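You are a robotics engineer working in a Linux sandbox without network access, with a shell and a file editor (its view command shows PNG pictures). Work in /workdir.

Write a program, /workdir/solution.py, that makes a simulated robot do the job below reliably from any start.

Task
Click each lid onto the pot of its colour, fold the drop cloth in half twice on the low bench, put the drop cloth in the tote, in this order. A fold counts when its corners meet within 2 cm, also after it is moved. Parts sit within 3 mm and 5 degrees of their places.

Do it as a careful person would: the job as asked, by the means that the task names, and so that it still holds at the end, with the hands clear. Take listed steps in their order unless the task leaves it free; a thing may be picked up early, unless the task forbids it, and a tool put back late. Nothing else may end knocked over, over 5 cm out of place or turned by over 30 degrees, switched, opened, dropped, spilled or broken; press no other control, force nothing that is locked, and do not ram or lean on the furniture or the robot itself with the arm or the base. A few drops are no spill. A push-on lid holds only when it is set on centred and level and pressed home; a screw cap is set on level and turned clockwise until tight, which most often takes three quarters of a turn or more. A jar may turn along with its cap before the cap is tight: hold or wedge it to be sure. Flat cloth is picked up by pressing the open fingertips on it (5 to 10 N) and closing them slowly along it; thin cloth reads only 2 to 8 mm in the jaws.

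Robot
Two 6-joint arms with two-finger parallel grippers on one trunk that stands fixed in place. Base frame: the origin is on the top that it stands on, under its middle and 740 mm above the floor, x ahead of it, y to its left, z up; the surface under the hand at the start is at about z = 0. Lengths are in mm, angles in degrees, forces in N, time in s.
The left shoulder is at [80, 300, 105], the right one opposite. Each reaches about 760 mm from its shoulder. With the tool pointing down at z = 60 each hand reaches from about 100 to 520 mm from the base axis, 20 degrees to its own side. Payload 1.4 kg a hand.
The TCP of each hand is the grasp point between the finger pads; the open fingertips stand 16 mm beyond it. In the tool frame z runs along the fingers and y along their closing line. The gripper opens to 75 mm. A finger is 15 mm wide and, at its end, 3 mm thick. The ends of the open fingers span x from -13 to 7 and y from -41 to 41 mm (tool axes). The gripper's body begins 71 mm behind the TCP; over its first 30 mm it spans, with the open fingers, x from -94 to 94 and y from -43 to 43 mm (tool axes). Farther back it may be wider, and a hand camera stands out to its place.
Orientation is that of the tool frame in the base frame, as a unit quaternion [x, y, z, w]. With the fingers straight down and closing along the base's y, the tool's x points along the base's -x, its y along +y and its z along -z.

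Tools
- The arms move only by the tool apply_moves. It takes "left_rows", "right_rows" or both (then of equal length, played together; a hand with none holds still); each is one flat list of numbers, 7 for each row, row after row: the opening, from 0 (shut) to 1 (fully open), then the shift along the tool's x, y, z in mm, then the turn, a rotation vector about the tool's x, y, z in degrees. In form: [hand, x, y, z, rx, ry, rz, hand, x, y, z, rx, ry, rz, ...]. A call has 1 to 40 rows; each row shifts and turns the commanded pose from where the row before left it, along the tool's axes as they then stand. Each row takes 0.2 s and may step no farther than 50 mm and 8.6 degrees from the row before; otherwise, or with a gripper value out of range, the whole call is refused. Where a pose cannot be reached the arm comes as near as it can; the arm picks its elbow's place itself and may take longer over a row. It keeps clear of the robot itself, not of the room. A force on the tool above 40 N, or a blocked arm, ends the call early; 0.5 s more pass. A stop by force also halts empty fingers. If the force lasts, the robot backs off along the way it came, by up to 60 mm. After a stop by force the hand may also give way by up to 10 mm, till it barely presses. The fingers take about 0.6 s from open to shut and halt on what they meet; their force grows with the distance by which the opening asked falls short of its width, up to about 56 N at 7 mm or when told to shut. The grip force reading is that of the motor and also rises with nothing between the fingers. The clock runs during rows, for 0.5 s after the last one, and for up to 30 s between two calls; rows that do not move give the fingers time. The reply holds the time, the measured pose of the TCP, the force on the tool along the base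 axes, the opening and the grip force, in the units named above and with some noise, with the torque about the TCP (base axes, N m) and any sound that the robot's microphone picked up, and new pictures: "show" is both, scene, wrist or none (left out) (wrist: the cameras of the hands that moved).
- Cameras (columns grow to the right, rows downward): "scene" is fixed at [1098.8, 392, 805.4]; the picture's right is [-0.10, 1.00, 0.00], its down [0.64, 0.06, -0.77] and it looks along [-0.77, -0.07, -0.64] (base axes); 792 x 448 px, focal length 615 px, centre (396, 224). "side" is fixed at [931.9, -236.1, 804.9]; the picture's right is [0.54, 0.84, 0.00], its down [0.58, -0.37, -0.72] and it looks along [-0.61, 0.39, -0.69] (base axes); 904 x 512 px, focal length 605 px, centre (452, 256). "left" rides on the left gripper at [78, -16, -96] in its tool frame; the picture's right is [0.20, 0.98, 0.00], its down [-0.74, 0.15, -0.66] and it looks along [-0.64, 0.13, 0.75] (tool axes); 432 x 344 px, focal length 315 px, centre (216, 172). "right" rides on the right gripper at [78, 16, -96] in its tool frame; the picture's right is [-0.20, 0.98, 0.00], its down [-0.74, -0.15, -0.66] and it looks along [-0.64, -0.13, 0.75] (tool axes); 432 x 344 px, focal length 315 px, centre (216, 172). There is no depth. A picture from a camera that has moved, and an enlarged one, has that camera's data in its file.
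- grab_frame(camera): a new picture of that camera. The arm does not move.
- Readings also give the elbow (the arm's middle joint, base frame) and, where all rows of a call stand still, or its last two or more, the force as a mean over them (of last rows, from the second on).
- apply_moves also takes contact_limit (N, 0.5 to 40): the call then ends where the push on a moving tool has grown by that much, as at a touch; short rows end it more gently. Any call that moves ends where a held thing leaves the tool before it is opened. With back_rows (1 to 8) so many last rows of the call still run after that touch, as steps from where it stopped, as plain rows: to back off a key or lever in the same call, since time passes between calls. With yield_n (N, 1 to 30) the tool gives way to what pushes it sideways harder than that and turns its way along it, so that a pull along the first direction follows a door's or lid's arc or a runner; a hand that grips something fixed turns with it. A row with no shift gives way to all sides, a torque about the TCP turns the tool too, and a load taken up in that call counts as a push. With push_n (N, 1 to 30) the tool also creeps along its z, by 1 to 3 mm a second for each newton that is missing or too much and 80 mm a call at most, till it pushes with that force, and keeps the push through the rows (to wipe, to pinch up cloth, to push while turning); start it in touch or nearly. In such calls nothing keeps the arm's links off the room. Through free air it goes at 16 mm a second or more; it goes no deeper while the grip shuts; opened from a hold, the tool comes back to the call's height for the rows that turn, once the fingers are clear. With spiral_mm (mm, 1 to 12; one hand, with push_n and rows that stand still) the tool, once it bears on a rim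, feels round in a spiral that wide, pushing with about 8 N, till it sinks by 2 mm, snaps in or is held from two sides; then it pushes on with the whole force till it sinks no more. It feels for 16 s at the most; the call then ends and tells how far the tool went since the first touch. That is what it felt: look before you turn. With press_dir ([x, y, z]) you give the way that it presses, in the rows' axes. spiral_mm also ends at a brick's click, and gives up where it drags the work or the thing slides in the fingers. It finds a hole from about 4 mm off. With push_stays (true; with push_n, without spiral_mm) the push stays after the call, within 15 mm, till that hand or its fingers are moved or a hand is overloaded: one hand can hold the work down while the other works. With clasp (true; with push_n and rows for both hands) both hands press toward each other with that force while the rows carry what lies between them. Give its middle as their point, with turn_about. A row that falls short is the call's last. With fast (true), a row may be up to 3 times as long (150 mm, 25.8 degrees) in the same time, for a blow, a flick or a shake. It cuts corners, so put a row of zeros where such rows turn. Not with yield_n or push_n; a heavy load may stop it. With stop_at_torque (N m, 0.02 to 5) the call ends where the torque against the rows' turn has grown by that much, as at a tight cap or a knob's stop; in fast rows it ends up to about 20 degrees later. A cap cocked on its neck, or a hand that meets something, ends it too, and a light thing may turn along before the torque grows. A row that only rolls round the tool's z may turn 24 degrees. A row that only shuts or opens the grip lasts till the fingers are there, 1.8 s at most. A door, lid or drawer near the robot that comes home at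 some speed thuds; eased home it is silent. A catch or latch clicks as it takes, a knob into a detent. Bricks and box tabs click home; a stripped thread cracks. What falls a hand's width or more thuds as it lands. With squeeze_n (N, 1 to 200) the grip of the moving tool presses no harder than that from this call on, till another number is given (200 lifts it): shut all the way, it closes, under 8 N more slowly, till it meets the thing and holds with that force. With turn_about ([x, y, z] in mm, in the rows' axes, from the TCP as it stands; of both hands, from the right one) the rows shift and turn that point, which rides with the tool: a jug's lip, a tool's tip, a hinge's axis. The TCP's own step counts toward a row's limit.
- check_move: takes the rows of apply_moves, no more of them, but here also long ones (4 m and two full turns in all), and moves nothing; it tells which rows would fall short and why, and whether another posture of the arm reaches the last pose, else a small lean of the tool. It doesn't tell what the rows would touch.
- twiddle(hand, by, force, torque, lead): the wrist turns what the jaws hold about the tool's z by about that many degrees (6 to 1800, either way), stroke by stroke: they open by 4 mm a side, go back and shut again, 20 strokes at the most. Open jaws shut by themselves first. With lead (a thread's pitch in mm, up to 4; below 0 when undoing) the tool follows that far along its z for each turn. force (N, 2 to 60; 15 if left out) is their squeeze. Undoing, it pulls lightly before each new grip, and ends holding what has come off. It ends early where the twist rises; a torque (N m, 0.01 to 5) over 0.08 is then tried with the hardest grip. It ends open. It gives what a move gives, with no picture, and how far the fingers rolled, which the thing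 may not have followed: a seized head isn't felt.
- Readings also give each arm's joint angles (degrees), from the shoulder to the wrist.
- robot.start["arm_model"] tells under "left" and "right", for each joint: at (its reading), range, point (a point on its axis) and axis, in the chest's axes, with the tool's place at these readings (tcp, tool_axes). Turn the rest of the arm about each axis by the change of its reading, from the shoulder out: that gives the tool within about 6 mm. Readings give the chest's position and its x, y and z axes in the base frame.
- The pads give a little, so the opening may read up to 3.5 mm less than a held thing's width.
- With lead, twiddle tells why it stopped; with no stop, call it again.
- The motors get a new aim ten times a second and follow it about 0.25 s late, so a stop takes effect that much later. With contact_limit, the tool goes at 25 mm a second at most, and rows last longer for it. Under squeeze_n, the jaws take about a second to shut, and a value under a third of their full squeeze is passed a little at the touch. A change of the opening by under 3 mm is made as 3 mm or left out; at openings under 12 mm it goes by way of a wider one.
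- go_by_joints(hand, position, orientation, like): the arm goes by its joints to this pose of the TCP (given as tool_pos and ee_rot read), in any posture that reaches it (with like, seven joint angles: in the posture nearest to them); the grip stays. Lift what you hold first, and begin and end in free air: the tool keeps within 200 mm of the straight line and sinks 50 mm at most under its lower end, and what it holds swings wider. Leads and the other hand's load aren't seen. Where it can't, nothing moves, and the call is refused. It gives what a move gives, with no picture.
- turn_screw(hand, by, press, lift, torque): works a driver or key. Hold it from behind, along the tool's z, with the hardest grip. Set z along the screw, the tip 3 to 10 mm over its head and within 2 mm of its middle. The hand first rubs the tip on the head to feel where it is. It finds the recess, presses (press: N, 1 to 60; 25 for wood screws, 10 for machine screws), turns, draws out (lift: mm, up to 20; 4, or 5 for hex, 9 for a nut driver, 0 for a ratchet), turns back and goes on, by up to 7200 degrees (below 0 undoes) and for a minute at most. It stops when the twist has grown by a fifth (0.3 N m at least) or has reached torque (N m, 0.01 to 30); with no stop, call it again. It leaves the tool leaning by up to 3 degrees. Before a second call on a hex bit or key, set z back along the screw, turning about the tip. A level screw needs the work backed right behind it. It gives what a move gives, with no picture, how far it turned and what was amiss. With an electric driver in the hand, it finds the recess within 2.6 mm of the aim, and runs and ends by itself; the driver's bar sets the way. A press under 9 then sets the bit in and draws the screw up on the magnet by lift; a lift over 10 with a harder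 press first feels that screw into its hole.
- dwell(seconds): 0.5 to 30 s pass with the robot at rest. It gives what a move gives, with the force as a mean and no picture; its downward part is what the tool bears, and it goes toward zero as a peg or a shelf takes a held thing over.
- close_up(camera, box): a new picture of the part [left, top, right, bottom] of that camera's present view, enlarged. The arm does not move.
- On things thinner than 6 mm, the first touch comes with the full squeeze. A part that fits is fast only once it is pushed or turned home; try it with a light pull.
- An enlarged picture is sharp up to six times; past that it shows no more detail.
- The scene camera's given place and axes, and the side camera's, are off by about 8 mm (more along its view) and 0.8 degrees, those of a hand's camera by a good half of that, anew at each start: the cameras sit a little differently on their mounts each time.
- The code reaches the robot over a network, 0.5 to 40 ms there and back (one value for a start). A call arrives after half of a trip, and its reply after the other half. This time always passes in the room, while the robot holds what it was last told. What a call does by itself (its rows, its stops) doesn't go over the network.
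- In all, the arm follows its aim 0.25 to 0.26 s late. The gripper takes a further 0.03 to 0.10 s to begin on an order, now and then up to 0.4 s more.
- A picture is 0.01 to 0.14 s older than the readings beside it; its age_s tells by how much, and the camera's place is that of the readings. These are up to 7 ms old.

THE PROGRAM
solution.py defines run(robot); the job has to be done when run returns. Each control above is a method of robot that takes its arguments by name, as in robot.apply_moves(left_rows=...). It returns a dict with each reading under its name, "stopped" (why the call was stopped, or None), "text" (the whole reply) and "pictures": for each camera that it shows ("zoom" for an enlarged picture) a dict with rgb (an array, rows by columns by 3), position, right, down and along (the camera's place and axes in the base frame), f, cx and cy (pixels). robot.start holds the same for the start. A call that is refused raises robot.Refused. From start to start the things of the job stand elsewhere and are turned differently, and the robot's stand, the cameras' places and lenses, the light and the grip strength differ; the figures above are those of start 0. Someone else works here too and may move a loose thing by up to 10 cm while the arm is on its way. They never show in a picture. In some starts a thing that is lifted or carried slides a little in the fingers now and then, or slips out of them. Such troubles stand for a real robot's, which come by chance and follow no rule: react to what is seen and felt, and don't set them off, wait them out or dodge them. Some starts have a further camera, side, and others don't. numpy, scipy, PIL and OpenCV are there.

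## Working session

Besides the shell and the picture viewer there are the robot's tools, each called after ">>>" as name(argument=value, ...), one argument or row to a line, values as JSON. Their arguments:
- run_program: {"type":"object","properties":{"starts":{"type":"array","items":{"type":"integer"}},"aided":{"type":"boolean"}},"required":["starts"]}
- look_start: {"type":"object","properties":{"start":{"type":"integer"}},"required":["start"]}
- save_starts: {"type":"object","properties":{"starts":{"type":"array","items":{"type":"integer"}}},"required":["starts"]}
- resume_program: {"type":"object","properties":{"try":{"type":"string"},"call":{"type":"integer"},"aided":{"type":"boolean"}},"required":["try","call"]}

Start 0 reads:
clock: 0.0
left_tool_pos: [398.0, 293.8, 126.9]
left_ee_rot: [-0.002, 1.0, -0.006, -0.006]
left_force: [-0.1, -0.6, 1.3]
left_ft_torque: [0.03, -0.01, -0.02]
left_opening: 75.0
left_gripper_force: 0.0
left_joint angles: [0.6, 25.5, 0.0, 72.9, 82.3, 89.3, 0.8]
left_elbow: [194.0, 299.1, 342.8]
right_tool_pos: [398.9, -294.6, 127.1]
right_ee_rot: [0.002, 1.0, 0.004, -0.01]
right_force: [1.0, 0.2, 0.3]
right_ft_torque: [0.0, 0.04, 0.0]
right_opening: 75.0
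right_gripper_force: 0.1
right_joint angles: [0.5, 26.3, 0.0, 71.9, 83.0, 89.5, 0.7]
right_elbow: [197.1, -299.0, 342.0]
chest position: [-0.1, -0.1, 105.1]
chest axes: [[1.0, 0.0, 0.0], [0.0, 1.0, 0.0], [0.0, 0.0, 1.0]]
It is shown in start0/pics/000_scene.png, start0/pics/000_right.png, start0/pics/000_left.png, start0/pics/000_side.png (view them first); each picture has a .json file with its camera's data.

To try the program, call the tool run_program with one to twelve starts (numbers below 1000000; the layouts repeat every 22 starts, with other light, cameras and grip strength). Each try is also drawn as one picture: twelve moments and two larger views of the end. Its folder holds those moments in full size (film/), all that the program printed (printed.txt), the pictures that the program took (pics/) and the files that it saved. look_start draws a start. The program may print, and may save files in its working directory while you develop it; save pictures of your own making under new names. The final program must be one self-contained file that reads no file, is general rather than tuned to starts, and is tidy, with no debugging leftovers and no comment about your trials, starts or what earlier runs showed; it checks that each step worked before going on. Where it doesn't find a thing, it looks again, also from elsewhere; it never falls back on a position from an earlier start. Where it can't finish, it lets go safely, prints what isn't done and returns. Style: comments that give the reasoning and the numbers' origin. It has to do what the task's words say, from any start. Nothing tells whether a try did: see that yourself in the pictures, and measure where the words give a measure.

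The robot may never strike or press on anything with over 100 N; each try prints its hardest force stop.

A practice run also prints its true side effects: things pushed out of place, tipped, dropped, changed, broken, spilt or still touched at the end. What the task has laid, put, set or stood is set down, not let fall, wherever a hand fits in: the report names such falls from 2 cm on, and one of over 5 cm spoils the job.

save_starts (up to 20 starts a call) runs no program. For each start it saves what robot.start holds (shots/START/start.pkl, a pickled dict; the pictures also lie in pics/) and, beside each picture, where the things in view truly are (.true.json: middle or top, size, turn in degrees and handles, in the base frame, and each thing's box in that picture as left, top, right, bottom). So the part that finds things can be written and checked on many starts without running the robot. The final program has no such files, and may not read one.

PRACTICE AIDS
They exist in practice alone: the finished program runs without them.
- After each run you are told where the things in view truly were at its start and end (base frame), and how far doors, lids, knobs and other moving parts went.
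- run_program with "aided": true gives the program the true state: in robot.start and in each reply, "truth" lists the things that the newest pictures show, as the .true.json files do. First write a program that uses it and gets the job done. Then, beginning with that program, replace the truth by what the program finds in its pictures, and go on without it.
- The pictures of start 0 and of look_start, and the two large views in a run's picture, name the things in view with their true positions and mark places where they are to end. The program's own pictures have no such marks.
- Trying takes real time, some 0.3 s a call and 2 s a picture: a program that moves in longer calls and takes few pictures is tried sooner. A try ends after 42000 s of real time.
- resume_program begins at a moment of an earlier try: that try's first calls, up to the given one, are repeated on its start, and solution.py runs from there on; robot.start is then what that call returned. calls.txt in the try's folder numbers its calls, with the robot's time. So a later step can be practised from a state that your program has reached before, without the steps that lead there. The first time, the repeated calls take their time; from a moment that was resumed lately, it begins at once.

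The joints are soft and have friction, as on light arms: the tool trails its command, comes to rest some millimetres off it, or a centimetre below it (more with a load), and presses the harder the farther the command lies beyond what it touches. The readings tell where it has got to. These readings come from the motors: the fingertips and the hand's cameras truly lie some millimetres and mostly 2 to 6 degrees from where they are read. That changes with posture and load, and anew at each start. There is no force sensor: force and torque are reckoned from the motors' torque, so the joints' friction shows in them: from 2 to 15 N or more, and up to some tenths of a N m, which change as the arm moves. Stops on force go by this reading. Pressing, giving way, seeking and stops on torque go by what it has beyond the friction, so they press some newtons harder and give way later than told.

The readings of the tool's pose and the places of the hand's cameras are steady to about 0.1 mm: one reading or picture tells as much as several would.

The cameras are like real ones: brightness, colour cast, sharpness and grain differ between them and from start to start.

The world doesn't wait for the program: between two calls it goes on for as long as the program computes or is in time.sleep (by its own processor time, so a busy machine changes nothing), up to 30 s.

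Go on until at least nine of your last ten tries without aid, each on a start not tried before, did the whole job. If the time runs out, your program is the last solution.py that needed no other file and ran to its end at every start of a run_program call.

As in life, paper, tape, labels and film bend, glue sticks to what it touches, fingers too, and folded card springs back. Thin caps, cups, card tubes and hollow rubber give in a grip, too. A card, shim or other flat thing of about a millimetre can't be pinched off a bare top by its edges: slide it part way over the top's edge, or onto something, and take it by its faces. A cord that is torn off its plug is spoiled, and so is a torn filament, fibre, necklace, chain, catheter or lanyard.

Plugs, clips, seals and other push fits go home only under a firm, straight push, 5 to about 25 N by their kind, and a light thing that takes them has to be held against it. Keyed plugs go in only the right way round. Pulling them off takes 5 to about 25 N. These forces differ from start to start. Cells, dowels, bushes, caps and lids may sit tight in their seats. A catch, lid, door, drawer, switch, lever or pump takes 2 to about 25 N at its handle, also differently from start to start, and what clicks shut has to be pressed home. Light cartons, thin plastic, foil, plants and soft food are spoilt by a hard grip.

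```bash
cd /workdir; ls -laR . | head -50; nproc; free -g; python3 -c "import numpy, scipy, cv2, PIL; print(numpy.__version__, scipy.__version__, cv2.__version__, PIL.__version__)"; python3 --version
```

```text
.:
total 16
drwxr-xr-x  4 agent agent 4096 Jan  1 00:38 .
drwxr-xr-x 22 root  root  4096 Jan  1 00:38 ..
drwxr-xr-x  2 agent agent 4096 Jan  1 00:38 pics
drwxr-xr-x  3 agent agent 4096 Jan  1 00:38 start0

./pics:
total 8
drwxr-xr-x 2 agent agent 4096 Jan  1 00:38 .
drwxr-xr-x 4 agent agent 4096 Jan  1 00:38 ..

./start0:
total 12
drwxr-xr-x 3 agent agent 4096 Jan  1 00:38 .
drwxr-xr-x 4 agent agent 4096 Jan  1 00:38 ..
drwxr-xr-x 2 agent agent 4096 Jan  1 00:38 pics

./start0/pics:
total 1768
drwxr-xr-x 2 agent agent   4096 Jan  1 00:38 .
drwxr-xr-x 3 agent agent   4096 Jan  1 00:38 ..
-rw-r--r-- 1 agent agent    194 Jan  1  1970 000_left.json
-rw-r--r-- 1 agent agent 192426 Jan  1  1970 000_left.png
-rw-r--r-- 1 agent agent    197 Jan  1  1970 000_right.json
-rw-r--r-- 1 agent agent 193106 Jan  1  1970 000_right.png
-rw-r--r-- 1 agent agent    195 Jan  1  1970 000_scene.json
-rw-r--r-- 1 agent agent 559726 Jan  1  1970 000_scene.png
-rw-r--r-- 1 agent agent    194 Jan  1  1970 000_side.json
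-rw-r--r-- 1 agent agent 834480 Jan  1  1970 000_side.png
2
               total        used        free      shared  buff/cache   available
Mem:               3           0           3           0           0           3
Swap:              0           0           0
2.3.5 1.16.1 4.12.0 12.3.0
Python 3.13.15
```

View /workdir/start0/pics/000_scene.png

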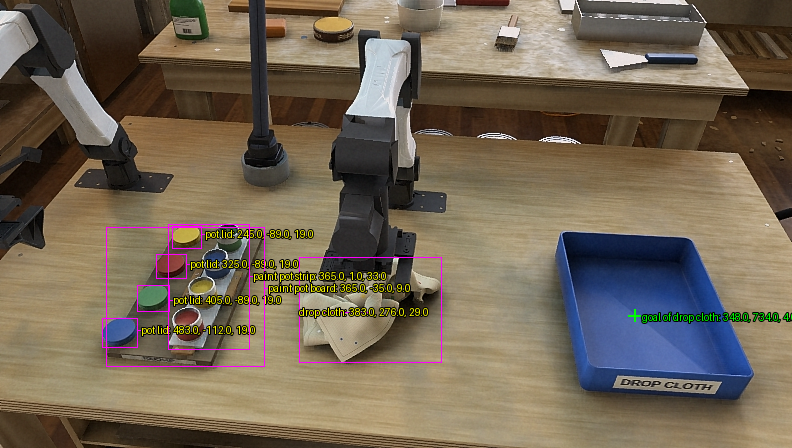

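View /workdir/start0/pics/000_side.png

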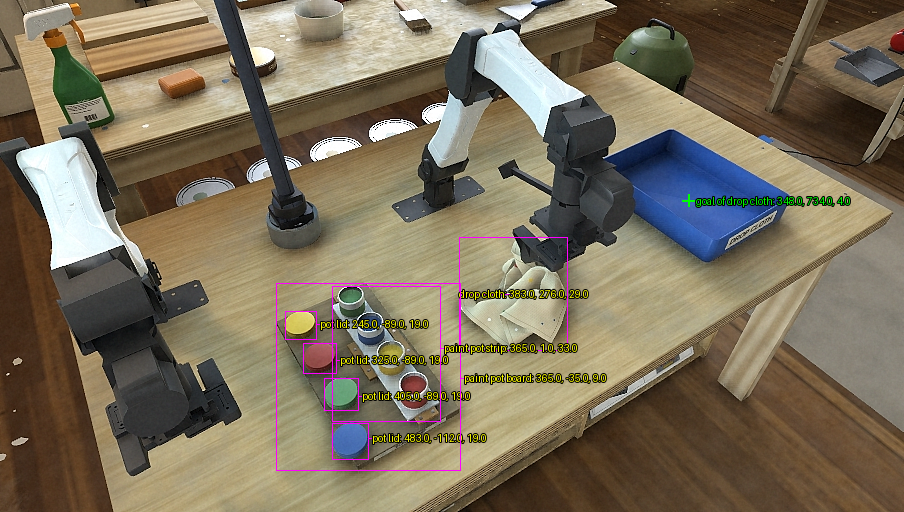

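View /workdir/start0/pics/000_left.png

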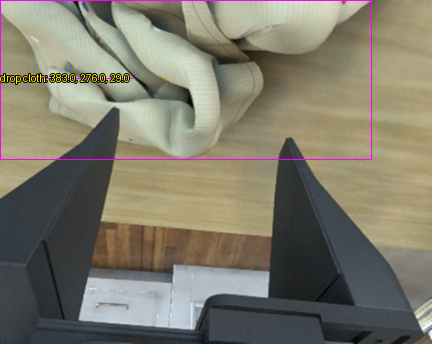

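View /workdir/start0/pics/000_right.png

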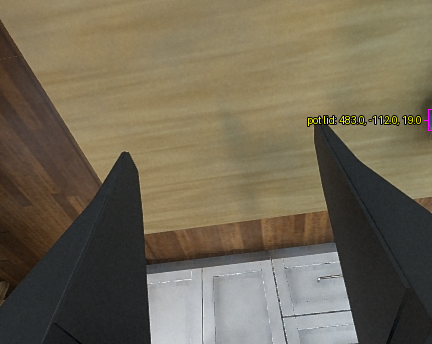

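>>> save_starts(
  starts=[0,1,2,3,4,5,6,7,8,9,10,11,12,13,14,15,16,17,18,19],
)

```text
shots/0: start.pkl, pics/000_scene.true.json, pics/000_right.true.json, pics/000_left.true.json, pics/000_side.true.json
shots/1: start.pkl, pics/000_scene.true.json, pics/000_right.true.json, pics/000_left.true.json, pics/000_side.true.json
shots/2: start.pkl, pics/000_scene.true.json, pics/000_right.true.json, pics/000_left.true.json, pics/000_side.true.json
shots/3: start.pkl, pics/000_scene.true.json, pics/000_right.true.json, pics/000_left.true.json, pics/000_side.true.json
shots/4: start.pkl, pics/000_scene.true.json, pics/000_right.true.json, pics/000_left.true.json, pics/000_side.true.json
shots/5: start.pkl, pics/000_scene.true.json, pics/000_right.true.json, pics/000_left.true.json, pics/000_side.true.json
shots/6: start.pkl, pics/000_scene.true.json, pics/000_right.true.json, pics/000_left.true.json, pics/000_side.true.json
shots/7: start.pkl, pics/000_scene.true.json, pics/000_right.true.json, pics/000_left.true.json, pics/000_side.true.json
shots/8: start.pkl, pics/000_scene.true.json, pics/000_right.true.json, pics/000_left.true.json, pics/000_side.true.json
shots/9: start.pkl, pics/000_scene.true.json, pics/000_right.true.json, pics/000_left.true.json, pics/000_side.true.json
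shots/10: start.pkl, pics/000_scene.true.json, pics/000_right.true.json, pics/000_left.true.json, pics/000_side.true.json
shots/11: start.pkl, pics/000_scene.true.json, pics/000_right.true.json, pics/000_left.true.json, pics/000_side.true.json
shots/12: start.pkl, pics/000_scene.true.json, pics/000_right.true.json, pics/000_left.true.json, pics/000_side.true.json
shots/13: start.pkl, pics/000_scene.true.json, pics/000_right.true.json, pics/000_left.true.json, pics/000_side.true.json
shots/14: start.pkl, pics/000_scene.true.json, pics/000_right.true.json, pics/000_left.true.json, pics/000_side.true.json
shots/15: start.pkl, pics/000_scene.true.json, pics/000_right.true.json, pics/000_left.true.json, pics/000_side.true.json
shots/16: start.pkl, pics/000_scene.true.json, pics/000_right.true.json, pics/000_left.true.json, pics/000_side.true.json
shots/17: start.pkl, pics/000_scene.true.json, pics/000_right.true.json, pics/000_left.true.json, pics/000_side.true.json
shots/18: start.pkl, pics/000_scene.true.json, pics/000_right.true.json, pics/000_left.true.json, pics/000_side.true.json
shots/19: start.pkl, pics/000_scene.true.json, pics/000_right.true.json, pics/000_left.true.json, pics/000_side.true.json
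```

>>> save_starts(
  starts=[20,21,22,23,24,25,26,27,28,29,30,31,32,33,34,35,36,37,38,39],
)

```text
shots/20: start.pkl, pics/000_scene.true.json, pics/000_right.true.json, pics/000_left.true.json, pics/000_side.true.json
shots/21: start.pkl, pics/000_scene.true.json, pics/000_right.true.json, pics/000_left.true.json, pics/000_side.true.json
shots/22: start.pkl, pics/000_scene.true.json, pics/000_right.true.json, pics/000_left.true.json, pics/000_side.true.json
shots/23: start.pkl, pics/000_scene.true.json, pics/000_right.true.json, pics/000_left.true.json, pics/000_side.true.json
shots/24: start.pkl, pics/000_scene.true.json, pics/000_right.true.json, pics/000_left.true.json, pics/000_side.true.json
shots/25: start.pkl, pics/000_scene.true.json, pics/000_right.true.json, pics/000_left.true.json, pics/000_side.true.json
shots/26: start.pkl, pics/000_scene.true.json, pics/000_right.true.json, pics/000_left.true.json, pics/000_side.true.json
shots/27: start.pkl, pics/000_scene.true.json, pics/000_right.true.json, pics/000_left.true.json, pics/000_side.true.json
shots/28: start.pkl, pics/000_scene.true.json, pics/000_right.true.json, pics/000_left.true.json, pics/000_side.true.json
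shots/29: start.pkl, pics/000_scene.true.json, pics/000_right.true.json, pics/000_left.true.json, pics/000_side.true.json
shots/30: start.pkl, pics/000_scene.true.json, pics/000_right.true.json, pics/000_left.true.json, pics/000_side.true.json
shots/31: start.pkl, pics/000_scene.true.json, pics/000_right.true.json, pics/000_left.true.json, pics/000_side.true.json
shots/32: start.pkl, pics/000_scene.true.json, pics/000_right.true.json, pics/000_left.true.json, pics/000_side.true.json
shots/33: start.pkl, pics/000_scene.true.json, pics/000_right.true.json, pics/000_left.true.json, pics/000_side.true.json
shots/34: start.pkl, pics/000_scene.true.json, pics/000_right.true.json, pics/000_left.true.json, pics/000_side.true.json
shots/35: start.pkl, pics/000_scene.true.json, pics/000_right.true.json, pics/000_left.true.json, pics/000_side.true.json
shots/36: start.pkl, pics/000_scene.true.json, pics/000_right.true.json, pics/000_left.true.json, pics/000_side.true.json
shots/37: start.pkl, pics/000_scene.true.json, pics/000_right.true.json, pics/000_left.true.json, pics/000_side.true.json
shots/38: start.pkl, pics/000_scene.true.json, pics/000_right.true.json, pics/000_left.true.json, pics/000_side.true.json
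shots/39: start.pkl, pics/000_scene.true.json, pics/000_right.true.json, pics/000_left.true.json, pics/000_side.true.json
```

```bash
cd /workdir; ls shots/0 shots/0/pics; cat shots/0/pics/000_scene.true.json; echo; cat shots/0/pics/000_scene.json; echo; python3 -c "
import pickle
d=pickle.load(open('shots/0/start.pkl','rb'))
for k,v in d.items():
    if k=='pictures':
        for c,p in v.items():
            print(c,{kk:(vv.shape if kk=='rgb' else vv) for kk,vv in p.items()})
    else: print(k,':',v)
"
```

```text
shots/0:
pics
start.pkl

shots/0/pics:
000_left.json
000_left.png
000_left.true.json
000_right.json
000_right.png
000_right.true.json
000_scene.json
000_scene.png
000_scene.true.json
000_side.json
000_side.png
000_side.true.json
{"time_s": 0.0, "things": [{"name": "pot lid", "centre": [405.0, -89.0, 19.0], "size": [50.0, 50.0, 13.0], "yaw": 90.0, "tilt": 0, "foot_top_z": [12.0, 25.0], "box": [137, 285, 169, 311]}, {"name": "pot lid", "centre": [483.0, -112.0, 19.0], "size": [50.0, 50.0, 13.0], "yaw": 87.0, "tilt": 0, "foot_top_z": [12.0, 25.0], "box": [102, 318, 137, 347]}, {"name": "pot lid", "centre": [245.0, -89.0, 19.0], "size": [50.0, 50.0, 13.0], "yaw": 90.0, "tilt": 0, "foot_top_z": [12.0, 25.0], "box": [172, 226, 201, 248]}, {"name": "pot lid", "centre": [325.0, -89.0, 19.0], "size": [50.0, 50.0, 13.0], "yaw": 90.0, "tilt": 0, "foot_top_z": [12.0, 25.0], "box": [156, 254, 186, 278]}, {"name": "drop cloth", "centre": [383.0, 276.0, 29.0], "corners": [[468.0, 184.0, 1.0], [447.0, 317.0, 32.0], [292.0, 377.0, 1.0], [316.0, 182.0, 6.0]], "top_z": 94.0, "own_corners": [[292.0, 377.0, 1.0], [366.0, 292.0, 1.0], [316.0, 182.0, 6.0], [492.0, 251.0, 2.0]], "lies_open": 0.16, "box": [299, 257, 441, 362]}, {"name": "low bench", "top": [200.0, 330.0, 0.0], "size":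 [1480.0, 800.0], "yaw": 90.0}, {"name": "tote", "top": [348.0, 734.0, 4.0], "size": [228.0, 298.0], "yaw": 92.0}, {"name": "paint pot board", "centre": [365.0, -35.0, 9.0], "size": [170.0, 310.0, 18.0], "yaw": 90.0, "tilt": 0, "foot_top_z": [0.0, 18.0], "box": [106, 227, 264, 366]}, {"name": "paint pot strip", "centre": [365.0, 1.0, 33.0], "size": [56.0, 266.0, 42.0], "yaw": 90.0, "tilt": 0, "foot_top_z": [12.0, 54.0], "box": [168, 224, 249, 349]}]}
{"position": [1098.8, 392.0, 805.4], "right": [-0.0953, 0.9954, 0.0], "down": [0.6366, 0.061, -0.7688], "along": [-0.7653, -0.0733, -0.6395], "f": 615.4, "cx": 396.0, "cy": 224.0, "age_s": 0.033}
stopped : None
text : clock: 0.0
left_tool_pos: [398.0, 293.8, 126.9]
left_ee_rot: [-0.002, 1.0, -0.006, -0.006]
left_force: [-0.1, -0.6, 1.3]
left_ft_torque: [0.03, -0.01, -0.02]
left_opening: 75.0
left_gripper_force: 0.0
left_joint angles: [0.6, 25.5, 0.0, 72.9, 82.3, 89.3, 0.8]
left_elbow: [194.0, 299.1, 342.8]
right_tool_pos: [398.9, -294.6, 127.1]
right_ee_rot: [0.002, 1.0, 0.004, -0.01]
right_force: [1.0, 0.2, 0.3]
right_ft_torque: [0.0, 0.04, 0.0]
right_opening: 75.0
right_gripper_force: 0.1
right_joint angles: [0.5, 26.3, 0.0, 71.9, 83.0, 89.5, 0.7]
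right_elbow: [197.1, -299.0, 342.0]
chest position: [-0.1, -0.1, 105.1]
chest axes: [[1.0, 0.0, 0.0], [0.0, 1.0, 0.0], [0.0, 0.0, 1.0]]
clock : 0.0
left_tool_pos : [398.0, 293.8, 126.9]
left_ee_rot : [-0.002, 1.0, -0.006, -0.006]
left_force : [-0.1, -0.6, 1.3]
left_ft_torque : [0.03, -0.01, -0.02]
left_opening : 75.0
left_gripper_force : 0.0
left_joint angles : [0.6, 25.5, 0.0, 72.9, 82.3, 89.3, 0.8]
left_elbow : [194.0, 299.1, 342.8]
right_tool_pos : [398.9, -294.6, 127.1]
right_ee_rot : [0.002, 1.0, 0.004, -0.01]
right_force : [1.0, 0.2, 0.3]
right_ft_torque : [0.0, 0.04, 0.0]
right_opening : 75.0
right_gripper_force : 0.1
right_joint angles : [0.5, 26.3, 0.0, 71.9, 83.0, 89.5, 0.7]
right_elbow : [197.1, -299.0, 342.0]
chest position : [-0.1, -0.1, 105.1]
chest axes : [[1.0, 0.0, 0.0], [0.0, 1.0, 0.0], [0.0, 0.0, 1.0]]
scene {'position': array([1098.8,  392. ,  805.4]), 'right': array([-0.0953,  0.9954,  0.    ]), 'down': array([ 0.6366,  0.061 , -0.7688]), 'along': array([-0.7653, -0.0733, -0.6395]), 'f': 615.4, 'cx': 396.0, 'cy': 224.0, 'age_s': 0.033, 'rgb': (448, 792, 3)}
right {'position': array([ 322.7, -278.2,  224.4]), 'right': array([0.2048, 0.9788, 0.0062]), 'down': array([ 0.7506, -0.1611,  0.6408]), 'along': array([ 0.6282, -0.1266, -0.7676]), 'f': 314.9, 'cx': 216.0, 'cy': 172.0, 'age_s': 0.037, 'rgb': (344, 432, 3)}
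left {'position': array([321.9, 279.8, 224.4]), 'right': array([-0.2082,  0.978 , -0.0089]), 'down': array([0.7449, 0.1644, 0.6466]), 'along': array([ 0.6339,  0.128 , -0.7628]), 'f': 314.9, 'cx': 216.0, 'cy': 172.0, 'age_s': 0.023, 'rgb': (344, 432, 3)}
side {'position': array([ 931.9, -236.1,  804.9]), 'right': array([0.539 , 0.8423, 0.    ]), 'down': array([ 0.5802, -0.3713, -0.7249]), 'along': array([-0.6106,  0.3907, -0.6889]), 'f': 604.8, 'cx': 452.0, 'cy': 256.0, 'age_s': 0.046, 'rgb': (512, 904, 3)}
arm_model : {'left': {'at': [0.57, 25.54, 0.0, 72.9, 82.29, 89.28, 0.8], 'range': [[-148.0, 173.0], [-88.0, 118.0], [0.0, 0.0], [2.0, 175.0], [-88.0, 88.0], [2.0, 178.0], [-118.0, 118.0]], 'point': [[60.0, 300.0, -40.9], [80.0, 299.8, 0.0], [80.0, 299.8, 0.0], [193.8, 298.6, 238.2], [444.9, 296.1, 261.7], [483.5, 295.8, 187.2], [443.6, 295.7, 152.4]], 'axis': [[0.0, 0.0, -1.0], [0.01, 1.0, 0.0], [0.0, 0.0, 0.0], [0.01, 1.0, 0.0], [0.01, 1.0, 0.0], [0.9999, -0.01, -0.0126], [0.0127, 0.0125, 0.9998]], 'slides': [False, False, False, False, False, False, False], 'tcp': [397.9, 293.9, 22.0], 'tool_axes': [[-0.9999, -0.0039, 0.0128], [-0.0041, 0.9999, -0.0125], [-0.0127, -0.0125, -0.9998]]}, 'right': {'at': [0.55, 26.3, 0.0, 71.86, 83.03, 89.46, 0.74], 'range': [[-148.0, 173.0], [-88.0, 118.0], [0.0, 0.0], [2.0, 175.0], [-88.0, 88.0], [2.0, 178.0], [-118.0, 118.0]], 'point': [[60.0, -300.0, -40.9], [80.0, -299.8, 0.0], [80.0, -299.8, 0.0], [197.0, -298.7, 236.7], [448.0, -296.3, 261.3], [485.9, -295.9, 186.5], [445.7, -296.0, 152.0]], 'axis': [[0.0, 0.0, 1.0], [-0.0095, 1.0, 0.0], [0.0, 0.0, 0.0], [-0.0095, 1.0, 0.0], [-0.0095, 1.0, 0.0], [-0.9997, -0.0095, 0.0209], [-0.021, 0.0093, -0.9997]], 'slides': [False, False, False, False, False, False, False], 'tcp': [399.0, -294.6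, 22.0], 'tool_axes': [[-0.9998, 0.0034, 0.021], [0.0036, 1.0, 0.0092], [-0.021, 0.0093, -0.9997]]}}
```

```bash
cd /workdir; mkdir -p view; python3 -c "
import pickle,numpy as np,cv2
for g in range(0,24,6):
    ims=[]
    for s in range(g,g+6):
        d=pickle.load(open(f'shots/{s}/start.pkl','rb'))
        im=d['pictures']['scene']['rgb'].copy()
        im=cv2.resize(im,(792,448))
        cv2.putText(im,str(s)+' '+','.join(d['pictures'].keys()),(10,30),0,0.8,(255,255,0),2)
        ims.append(im)
    m=np.vstack([np.hstack(ims[i:i+2]) for i in range(0,6,2)])
    cv2.imwrite(f'view/m{g}.png',m[:,:,::-1])
for s in range(40):
    d=pickle.load(open(f'shots/{s}/start.pkl','rb'))
    print(s,[(c,p['rgb'].shape[:2],round(p['f']),np.round(p['position']).tolist()) for c,p in d['pictures'].items() if c in('scene','side')], d['left_tool_pos'],d['right_tool_pos'])
"
```

```text
0 [('scene', (448, 792), 615, [1099.0, 392.0, 805.0]), ('side', (512, 904), 605, [932.0, -236.0, 805.0])] [398.0, 293.8, 126.9] [398.9, -294.6, 127.1]
1 [('scene', (448, 792), 378, [88.0, -608.0, 1017.0]), ('side', (512, 904), 578, [714.0, 377.0, 1017.0])] [395.6, 294.1, 115.1] [186.7, -629.6, 117.2]
2 [('scene', (448, 792), 577, [1166.0, -471.0, 731.0]), ('side', (512, 904), 495, [697.0, -914.0, 730.0])] [397.6, 294.0, 114.7] [187.4, -629.8, 117.2]
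3 [('scene', (448, 792), 615, [1485.0, 1123.0, 1073.0]), ('side', (512, 904), 628, [965.0, 738.0, 694.0])] [396.5, 294.1, 115.0] [398.8, -295.0, 122.1]
4 [('scene', (448, 792), 468, [870.0, -151.0, 934.0]), ('side', (512, 904), 703, [1261.0, 852.0, 922.0])] [398.2, 293.4, 113.4] [399.0, -294.9, 122.1]
5 [('scene', (448, 792), 543, [949.0, 258.0, 955.0]), ('side', (512, 904), 657, [-73.0, -797.0, 1251.0])] [397.4, 294.4, 116.1] [157.7, -539.3, 125.6]
6 [('scene', (448, 792), 531, [942.0, 231.0, 905.0]), ('side', (512, 904), 565, [948.0, -496.0, 905.0])] [397.3, 294.9, 113.7] [185.4, -627.9, 118.4]
7 [('scene', (448, 792), 533, [996.0, -74.0, 869.0]), ('side', (512, 904), 703, [1510.0, -321.0, 1356.0])] [397.0, 294.8, 114.0] [397.7, -294.5, 122.0]
8 [('scene', (448, 792), 610, [1205.0, 136.0, 661.0]), ('side', (512, 904), 499, [662.0, -958.0, 660.0])] [397.4, 294.6, 114.4] [186.3, -628.7, 117.4]
9 [('scene', (448, 792), 469, [635.0, -349.0, 936.0]), ('side', (512, 904), 703, [1274.0, -477.0, 1460.0])] [398.5, 294.3, 115.6] [398.1, -294.9, 122.0]
10 [('scene', (448, 792), 615, [1529.0, 272.0, 839.0]), ('side', (512, 904), 532, [970.0, -780.0, 672.0])] [397.4, 295.1, 120.3] [158.2, -538.6, 124.5]
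11 [('scene', (448, 792), 615, [1382.0, 417.0, 1014.0]), ('side', (512, 904), 703, [1682.0, -78.0, 1259.0])] [397.5, 294.6, 114.3] [398.1, -294.8, 122.1]
12 [('scene', (448, 792), 615, [1164.0, 337.0, 759.0]), ('side', (512, 904), 703, [1851.0, 406.0, 1067.0])] [397.5, 295.0, 115.2] [398.0, -295.2, 122.0]
13 [('scene', (448, 792), 478, [785.0, -162.0, 1002.0]), ('side', (512, 904), 703, [-307.0, 829.0, 1261.0])] [397.4, 294.7, 114.2] [398.0, -294.2, 122.1]
14 [('scene', (448, 792), 521, [861.0, -442.0, 1020.0]), ('side', (512, 904), 681, [1212.0, 35.0, 770.0])] [397.4, 295.0, 106.9] [185.5, -627.4, 119.6]
15 [('scene', (448, 792), 498, [949.0, 724.0, 830.0]), ('side', (512, 904), 703, [822.0, -512.0, 1198.0])] [397.1, 294.6, 108.8] [398.6, -295.5, 121.6]
16 [('scene', (448, 792), 615, [-135.0, 1306.0, 1550.0]), ('side', (512, 904), 662, [1105.0, 554.0, 767.0])] [398.1, 294.2, 114.3] [397.5, -294.7, 121.7]
17 [('scene', (448, 792), 615, [1383.0, 557.0, 876.0]), ('side', (512, 904), 703, [-525.0, 1203.0, 1398.0])] [397.4, 294.0, 105.0] [398.4, -295.0, 122.4]
18 [('scene', (448, 792), 529, [864.0, -4.0, 985.0]), ('side', (512, 904), 703, [-835.0, 1401.0, 1044.0])] [397.6, 294.6, 111.7] [397.9, -295.4, 121.8]
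19 [('scene', (448, 792), 615, [896.0, 34.0, 949.0]), ('side', (512, 904), 703, [-258.0, 1179.0, 1524.0])] [397.3, 294.7, 114.7] [398.3, -294.8, 122.3]
20 [('scene', (448, 792), 615, [1266.0, -315.0, 683.0]), ('side', (512, 904), 490, [861.0, -868.0, 682.0])] [397.6, 295.2, 114.7] [186.5, -629.2, 118.1]
21 [('scene', (448, 792), 611, [801.0, 950.0, 1241.0]), ('side', (512, 904), 703, [-446.0, 804.0, 1241.0])] [397.4, 294.6, 114.3] [397.3, -295.4, 122.3]
22 [('scene', (448, 792), 580, [596.0, -603.0, 1220.0]), ('side', (512, 904), 703, [-578.0, 1161.0, 1515.0])] [397.8, 294.0, 127.0] [398.9, -294.8, 126.8]
23 [('scene', (448, 792), 536, [888.0, 476.0, 851.0]), ('side', (512, 904), 504, [480.0, -942.0, 768.0])] [395.5, 294.4, 115.1] [186.6, -629.6, 117.2]
24 [('scene', (448, 792), 555, [807.0, -1058.0, 1080.0]), ('side', (512, 904), 682, [1100.0, -399.0, 849.0])] [397.9, 294.1, 114.7] [187.4, -629.8, 117.3]
25 [('scene', (448, 792), 478, [-339.0, 827.0, 701.0]), ('side', (512, 904), 651, [1062.0, 560.0, 701.0])] [396.6, 294.1, 114.8] [398.9, -294.8, 121.9]
26 [('scene', (448, 792), 454, [852.0, -210.0, 915.0]), ('side', (512, 904), 703, [1471.0, 348.0, 876.0])] [397.8, 293.7, 113.9] [399.0, -295.0, 122.1]
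27 [('scene', (448, 792), 615, [4.0, -1106.0, 1006.0]), ('side', (512, 904), 703, [1512.0, -1176.0, 1022.0])] [397.3, 294.2, 116.1] [157.6, -539.4, 125.6]
28 [('scene', (448, 792), 539, [1009.0, -447.0, 878.0]), ('side', (512, 904), 703, [778.0, 603.0, 1216.0])] [397.2, 294.9, 113.7] [185.6, -627.9, 118.2]
29 [('scene', (448, 792), 463, [879.0, -328.0, 801.0]), ('side', (512, 904), 703, [1324.0, 705.0, 1007.0])] [397.0, 294.7, 113.9] [398.2, -294.5, 122.0]
30 [('scene', (448, 792), 594, [1168.0, -518.0, 653.0]), ('side', (512, 904), 696, [1206.0, 146.0, 653.0])] [397.7, 294.5, 114.6] [186.5, -628.6, 117.5]
31 [('scene', (448, 792), 515, [819.0, -358.0, 801.0]), ('side', (512, 904), 703, [-484.0, 622.0, 802.0])] [397.8, 294.1, 115.3] [398.3, -294.9, 122.0]
32 [('scene', (448, 792), 454, [972.0, -727.0, 738.0]), ('side', (512, 904), 703, [-52.0, -1077.0, 1036.0])] [397.5, 295.3, 120.3] [158.0, -538.6, 124.7]
33 [('scene', (448, 792), 438, [848.0, -365.0, 807.0]), ('side', (512, 904), 703, [1701.0, 155.0, 1278.0])] [397.4, 294.5, 114.5] [398.6, -294.8, 122.2]
34 [('scene', (448, 792), 450, [754.0, -170.0, 1017.0]), ('side', (512, 904), 412, [299.0, 862.0, 1017.0])] [397.3, 294.7, 114.8] [397.9, -295.0, 122.0]
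35 [('scene', (448, 792), 602, [870.0, -374.0, 1281.0]), ('side', (512, 904), 435, [50.0, -299.0, 1003.0])] [397.5, 294.6, 113.9] [397.8, -294.4, 122.0]
36 [('scene', (448, 792), 419, [404.0, -731.0, 983.0]), ('side', (512, 904), 703, [1147.0, 717.0, 1567.0])] [397.3, 295.2, 107.0] [185.2, -627.5, 119.7]
37 [('scene', (448, 792), 590, [1071.0, 414.0, 840.0]), ('side', (512, 904), 546, [638.0, -275.0, 994.0])] [397.3, 294.4, 108.2] [398.7, -295.6, 121.4]
38 [('scene', (448, 792), 615, [1813.0, 574.0, 1087.0]), ('side', (512, 904), 703, [1180.0, 429.0, 712.0])] [397.6, 293.9, 114.2] [397.5, -294.7, 121.7]
39 [('scene', (448, 792), 378, [190.0, 791.0, 1006.0]), ('side', (512, 904), 647, [670.0, -442.0, 1292.0])] [397.1, 294.0, 105.0] [397.9, -294.8, 122.0]
```

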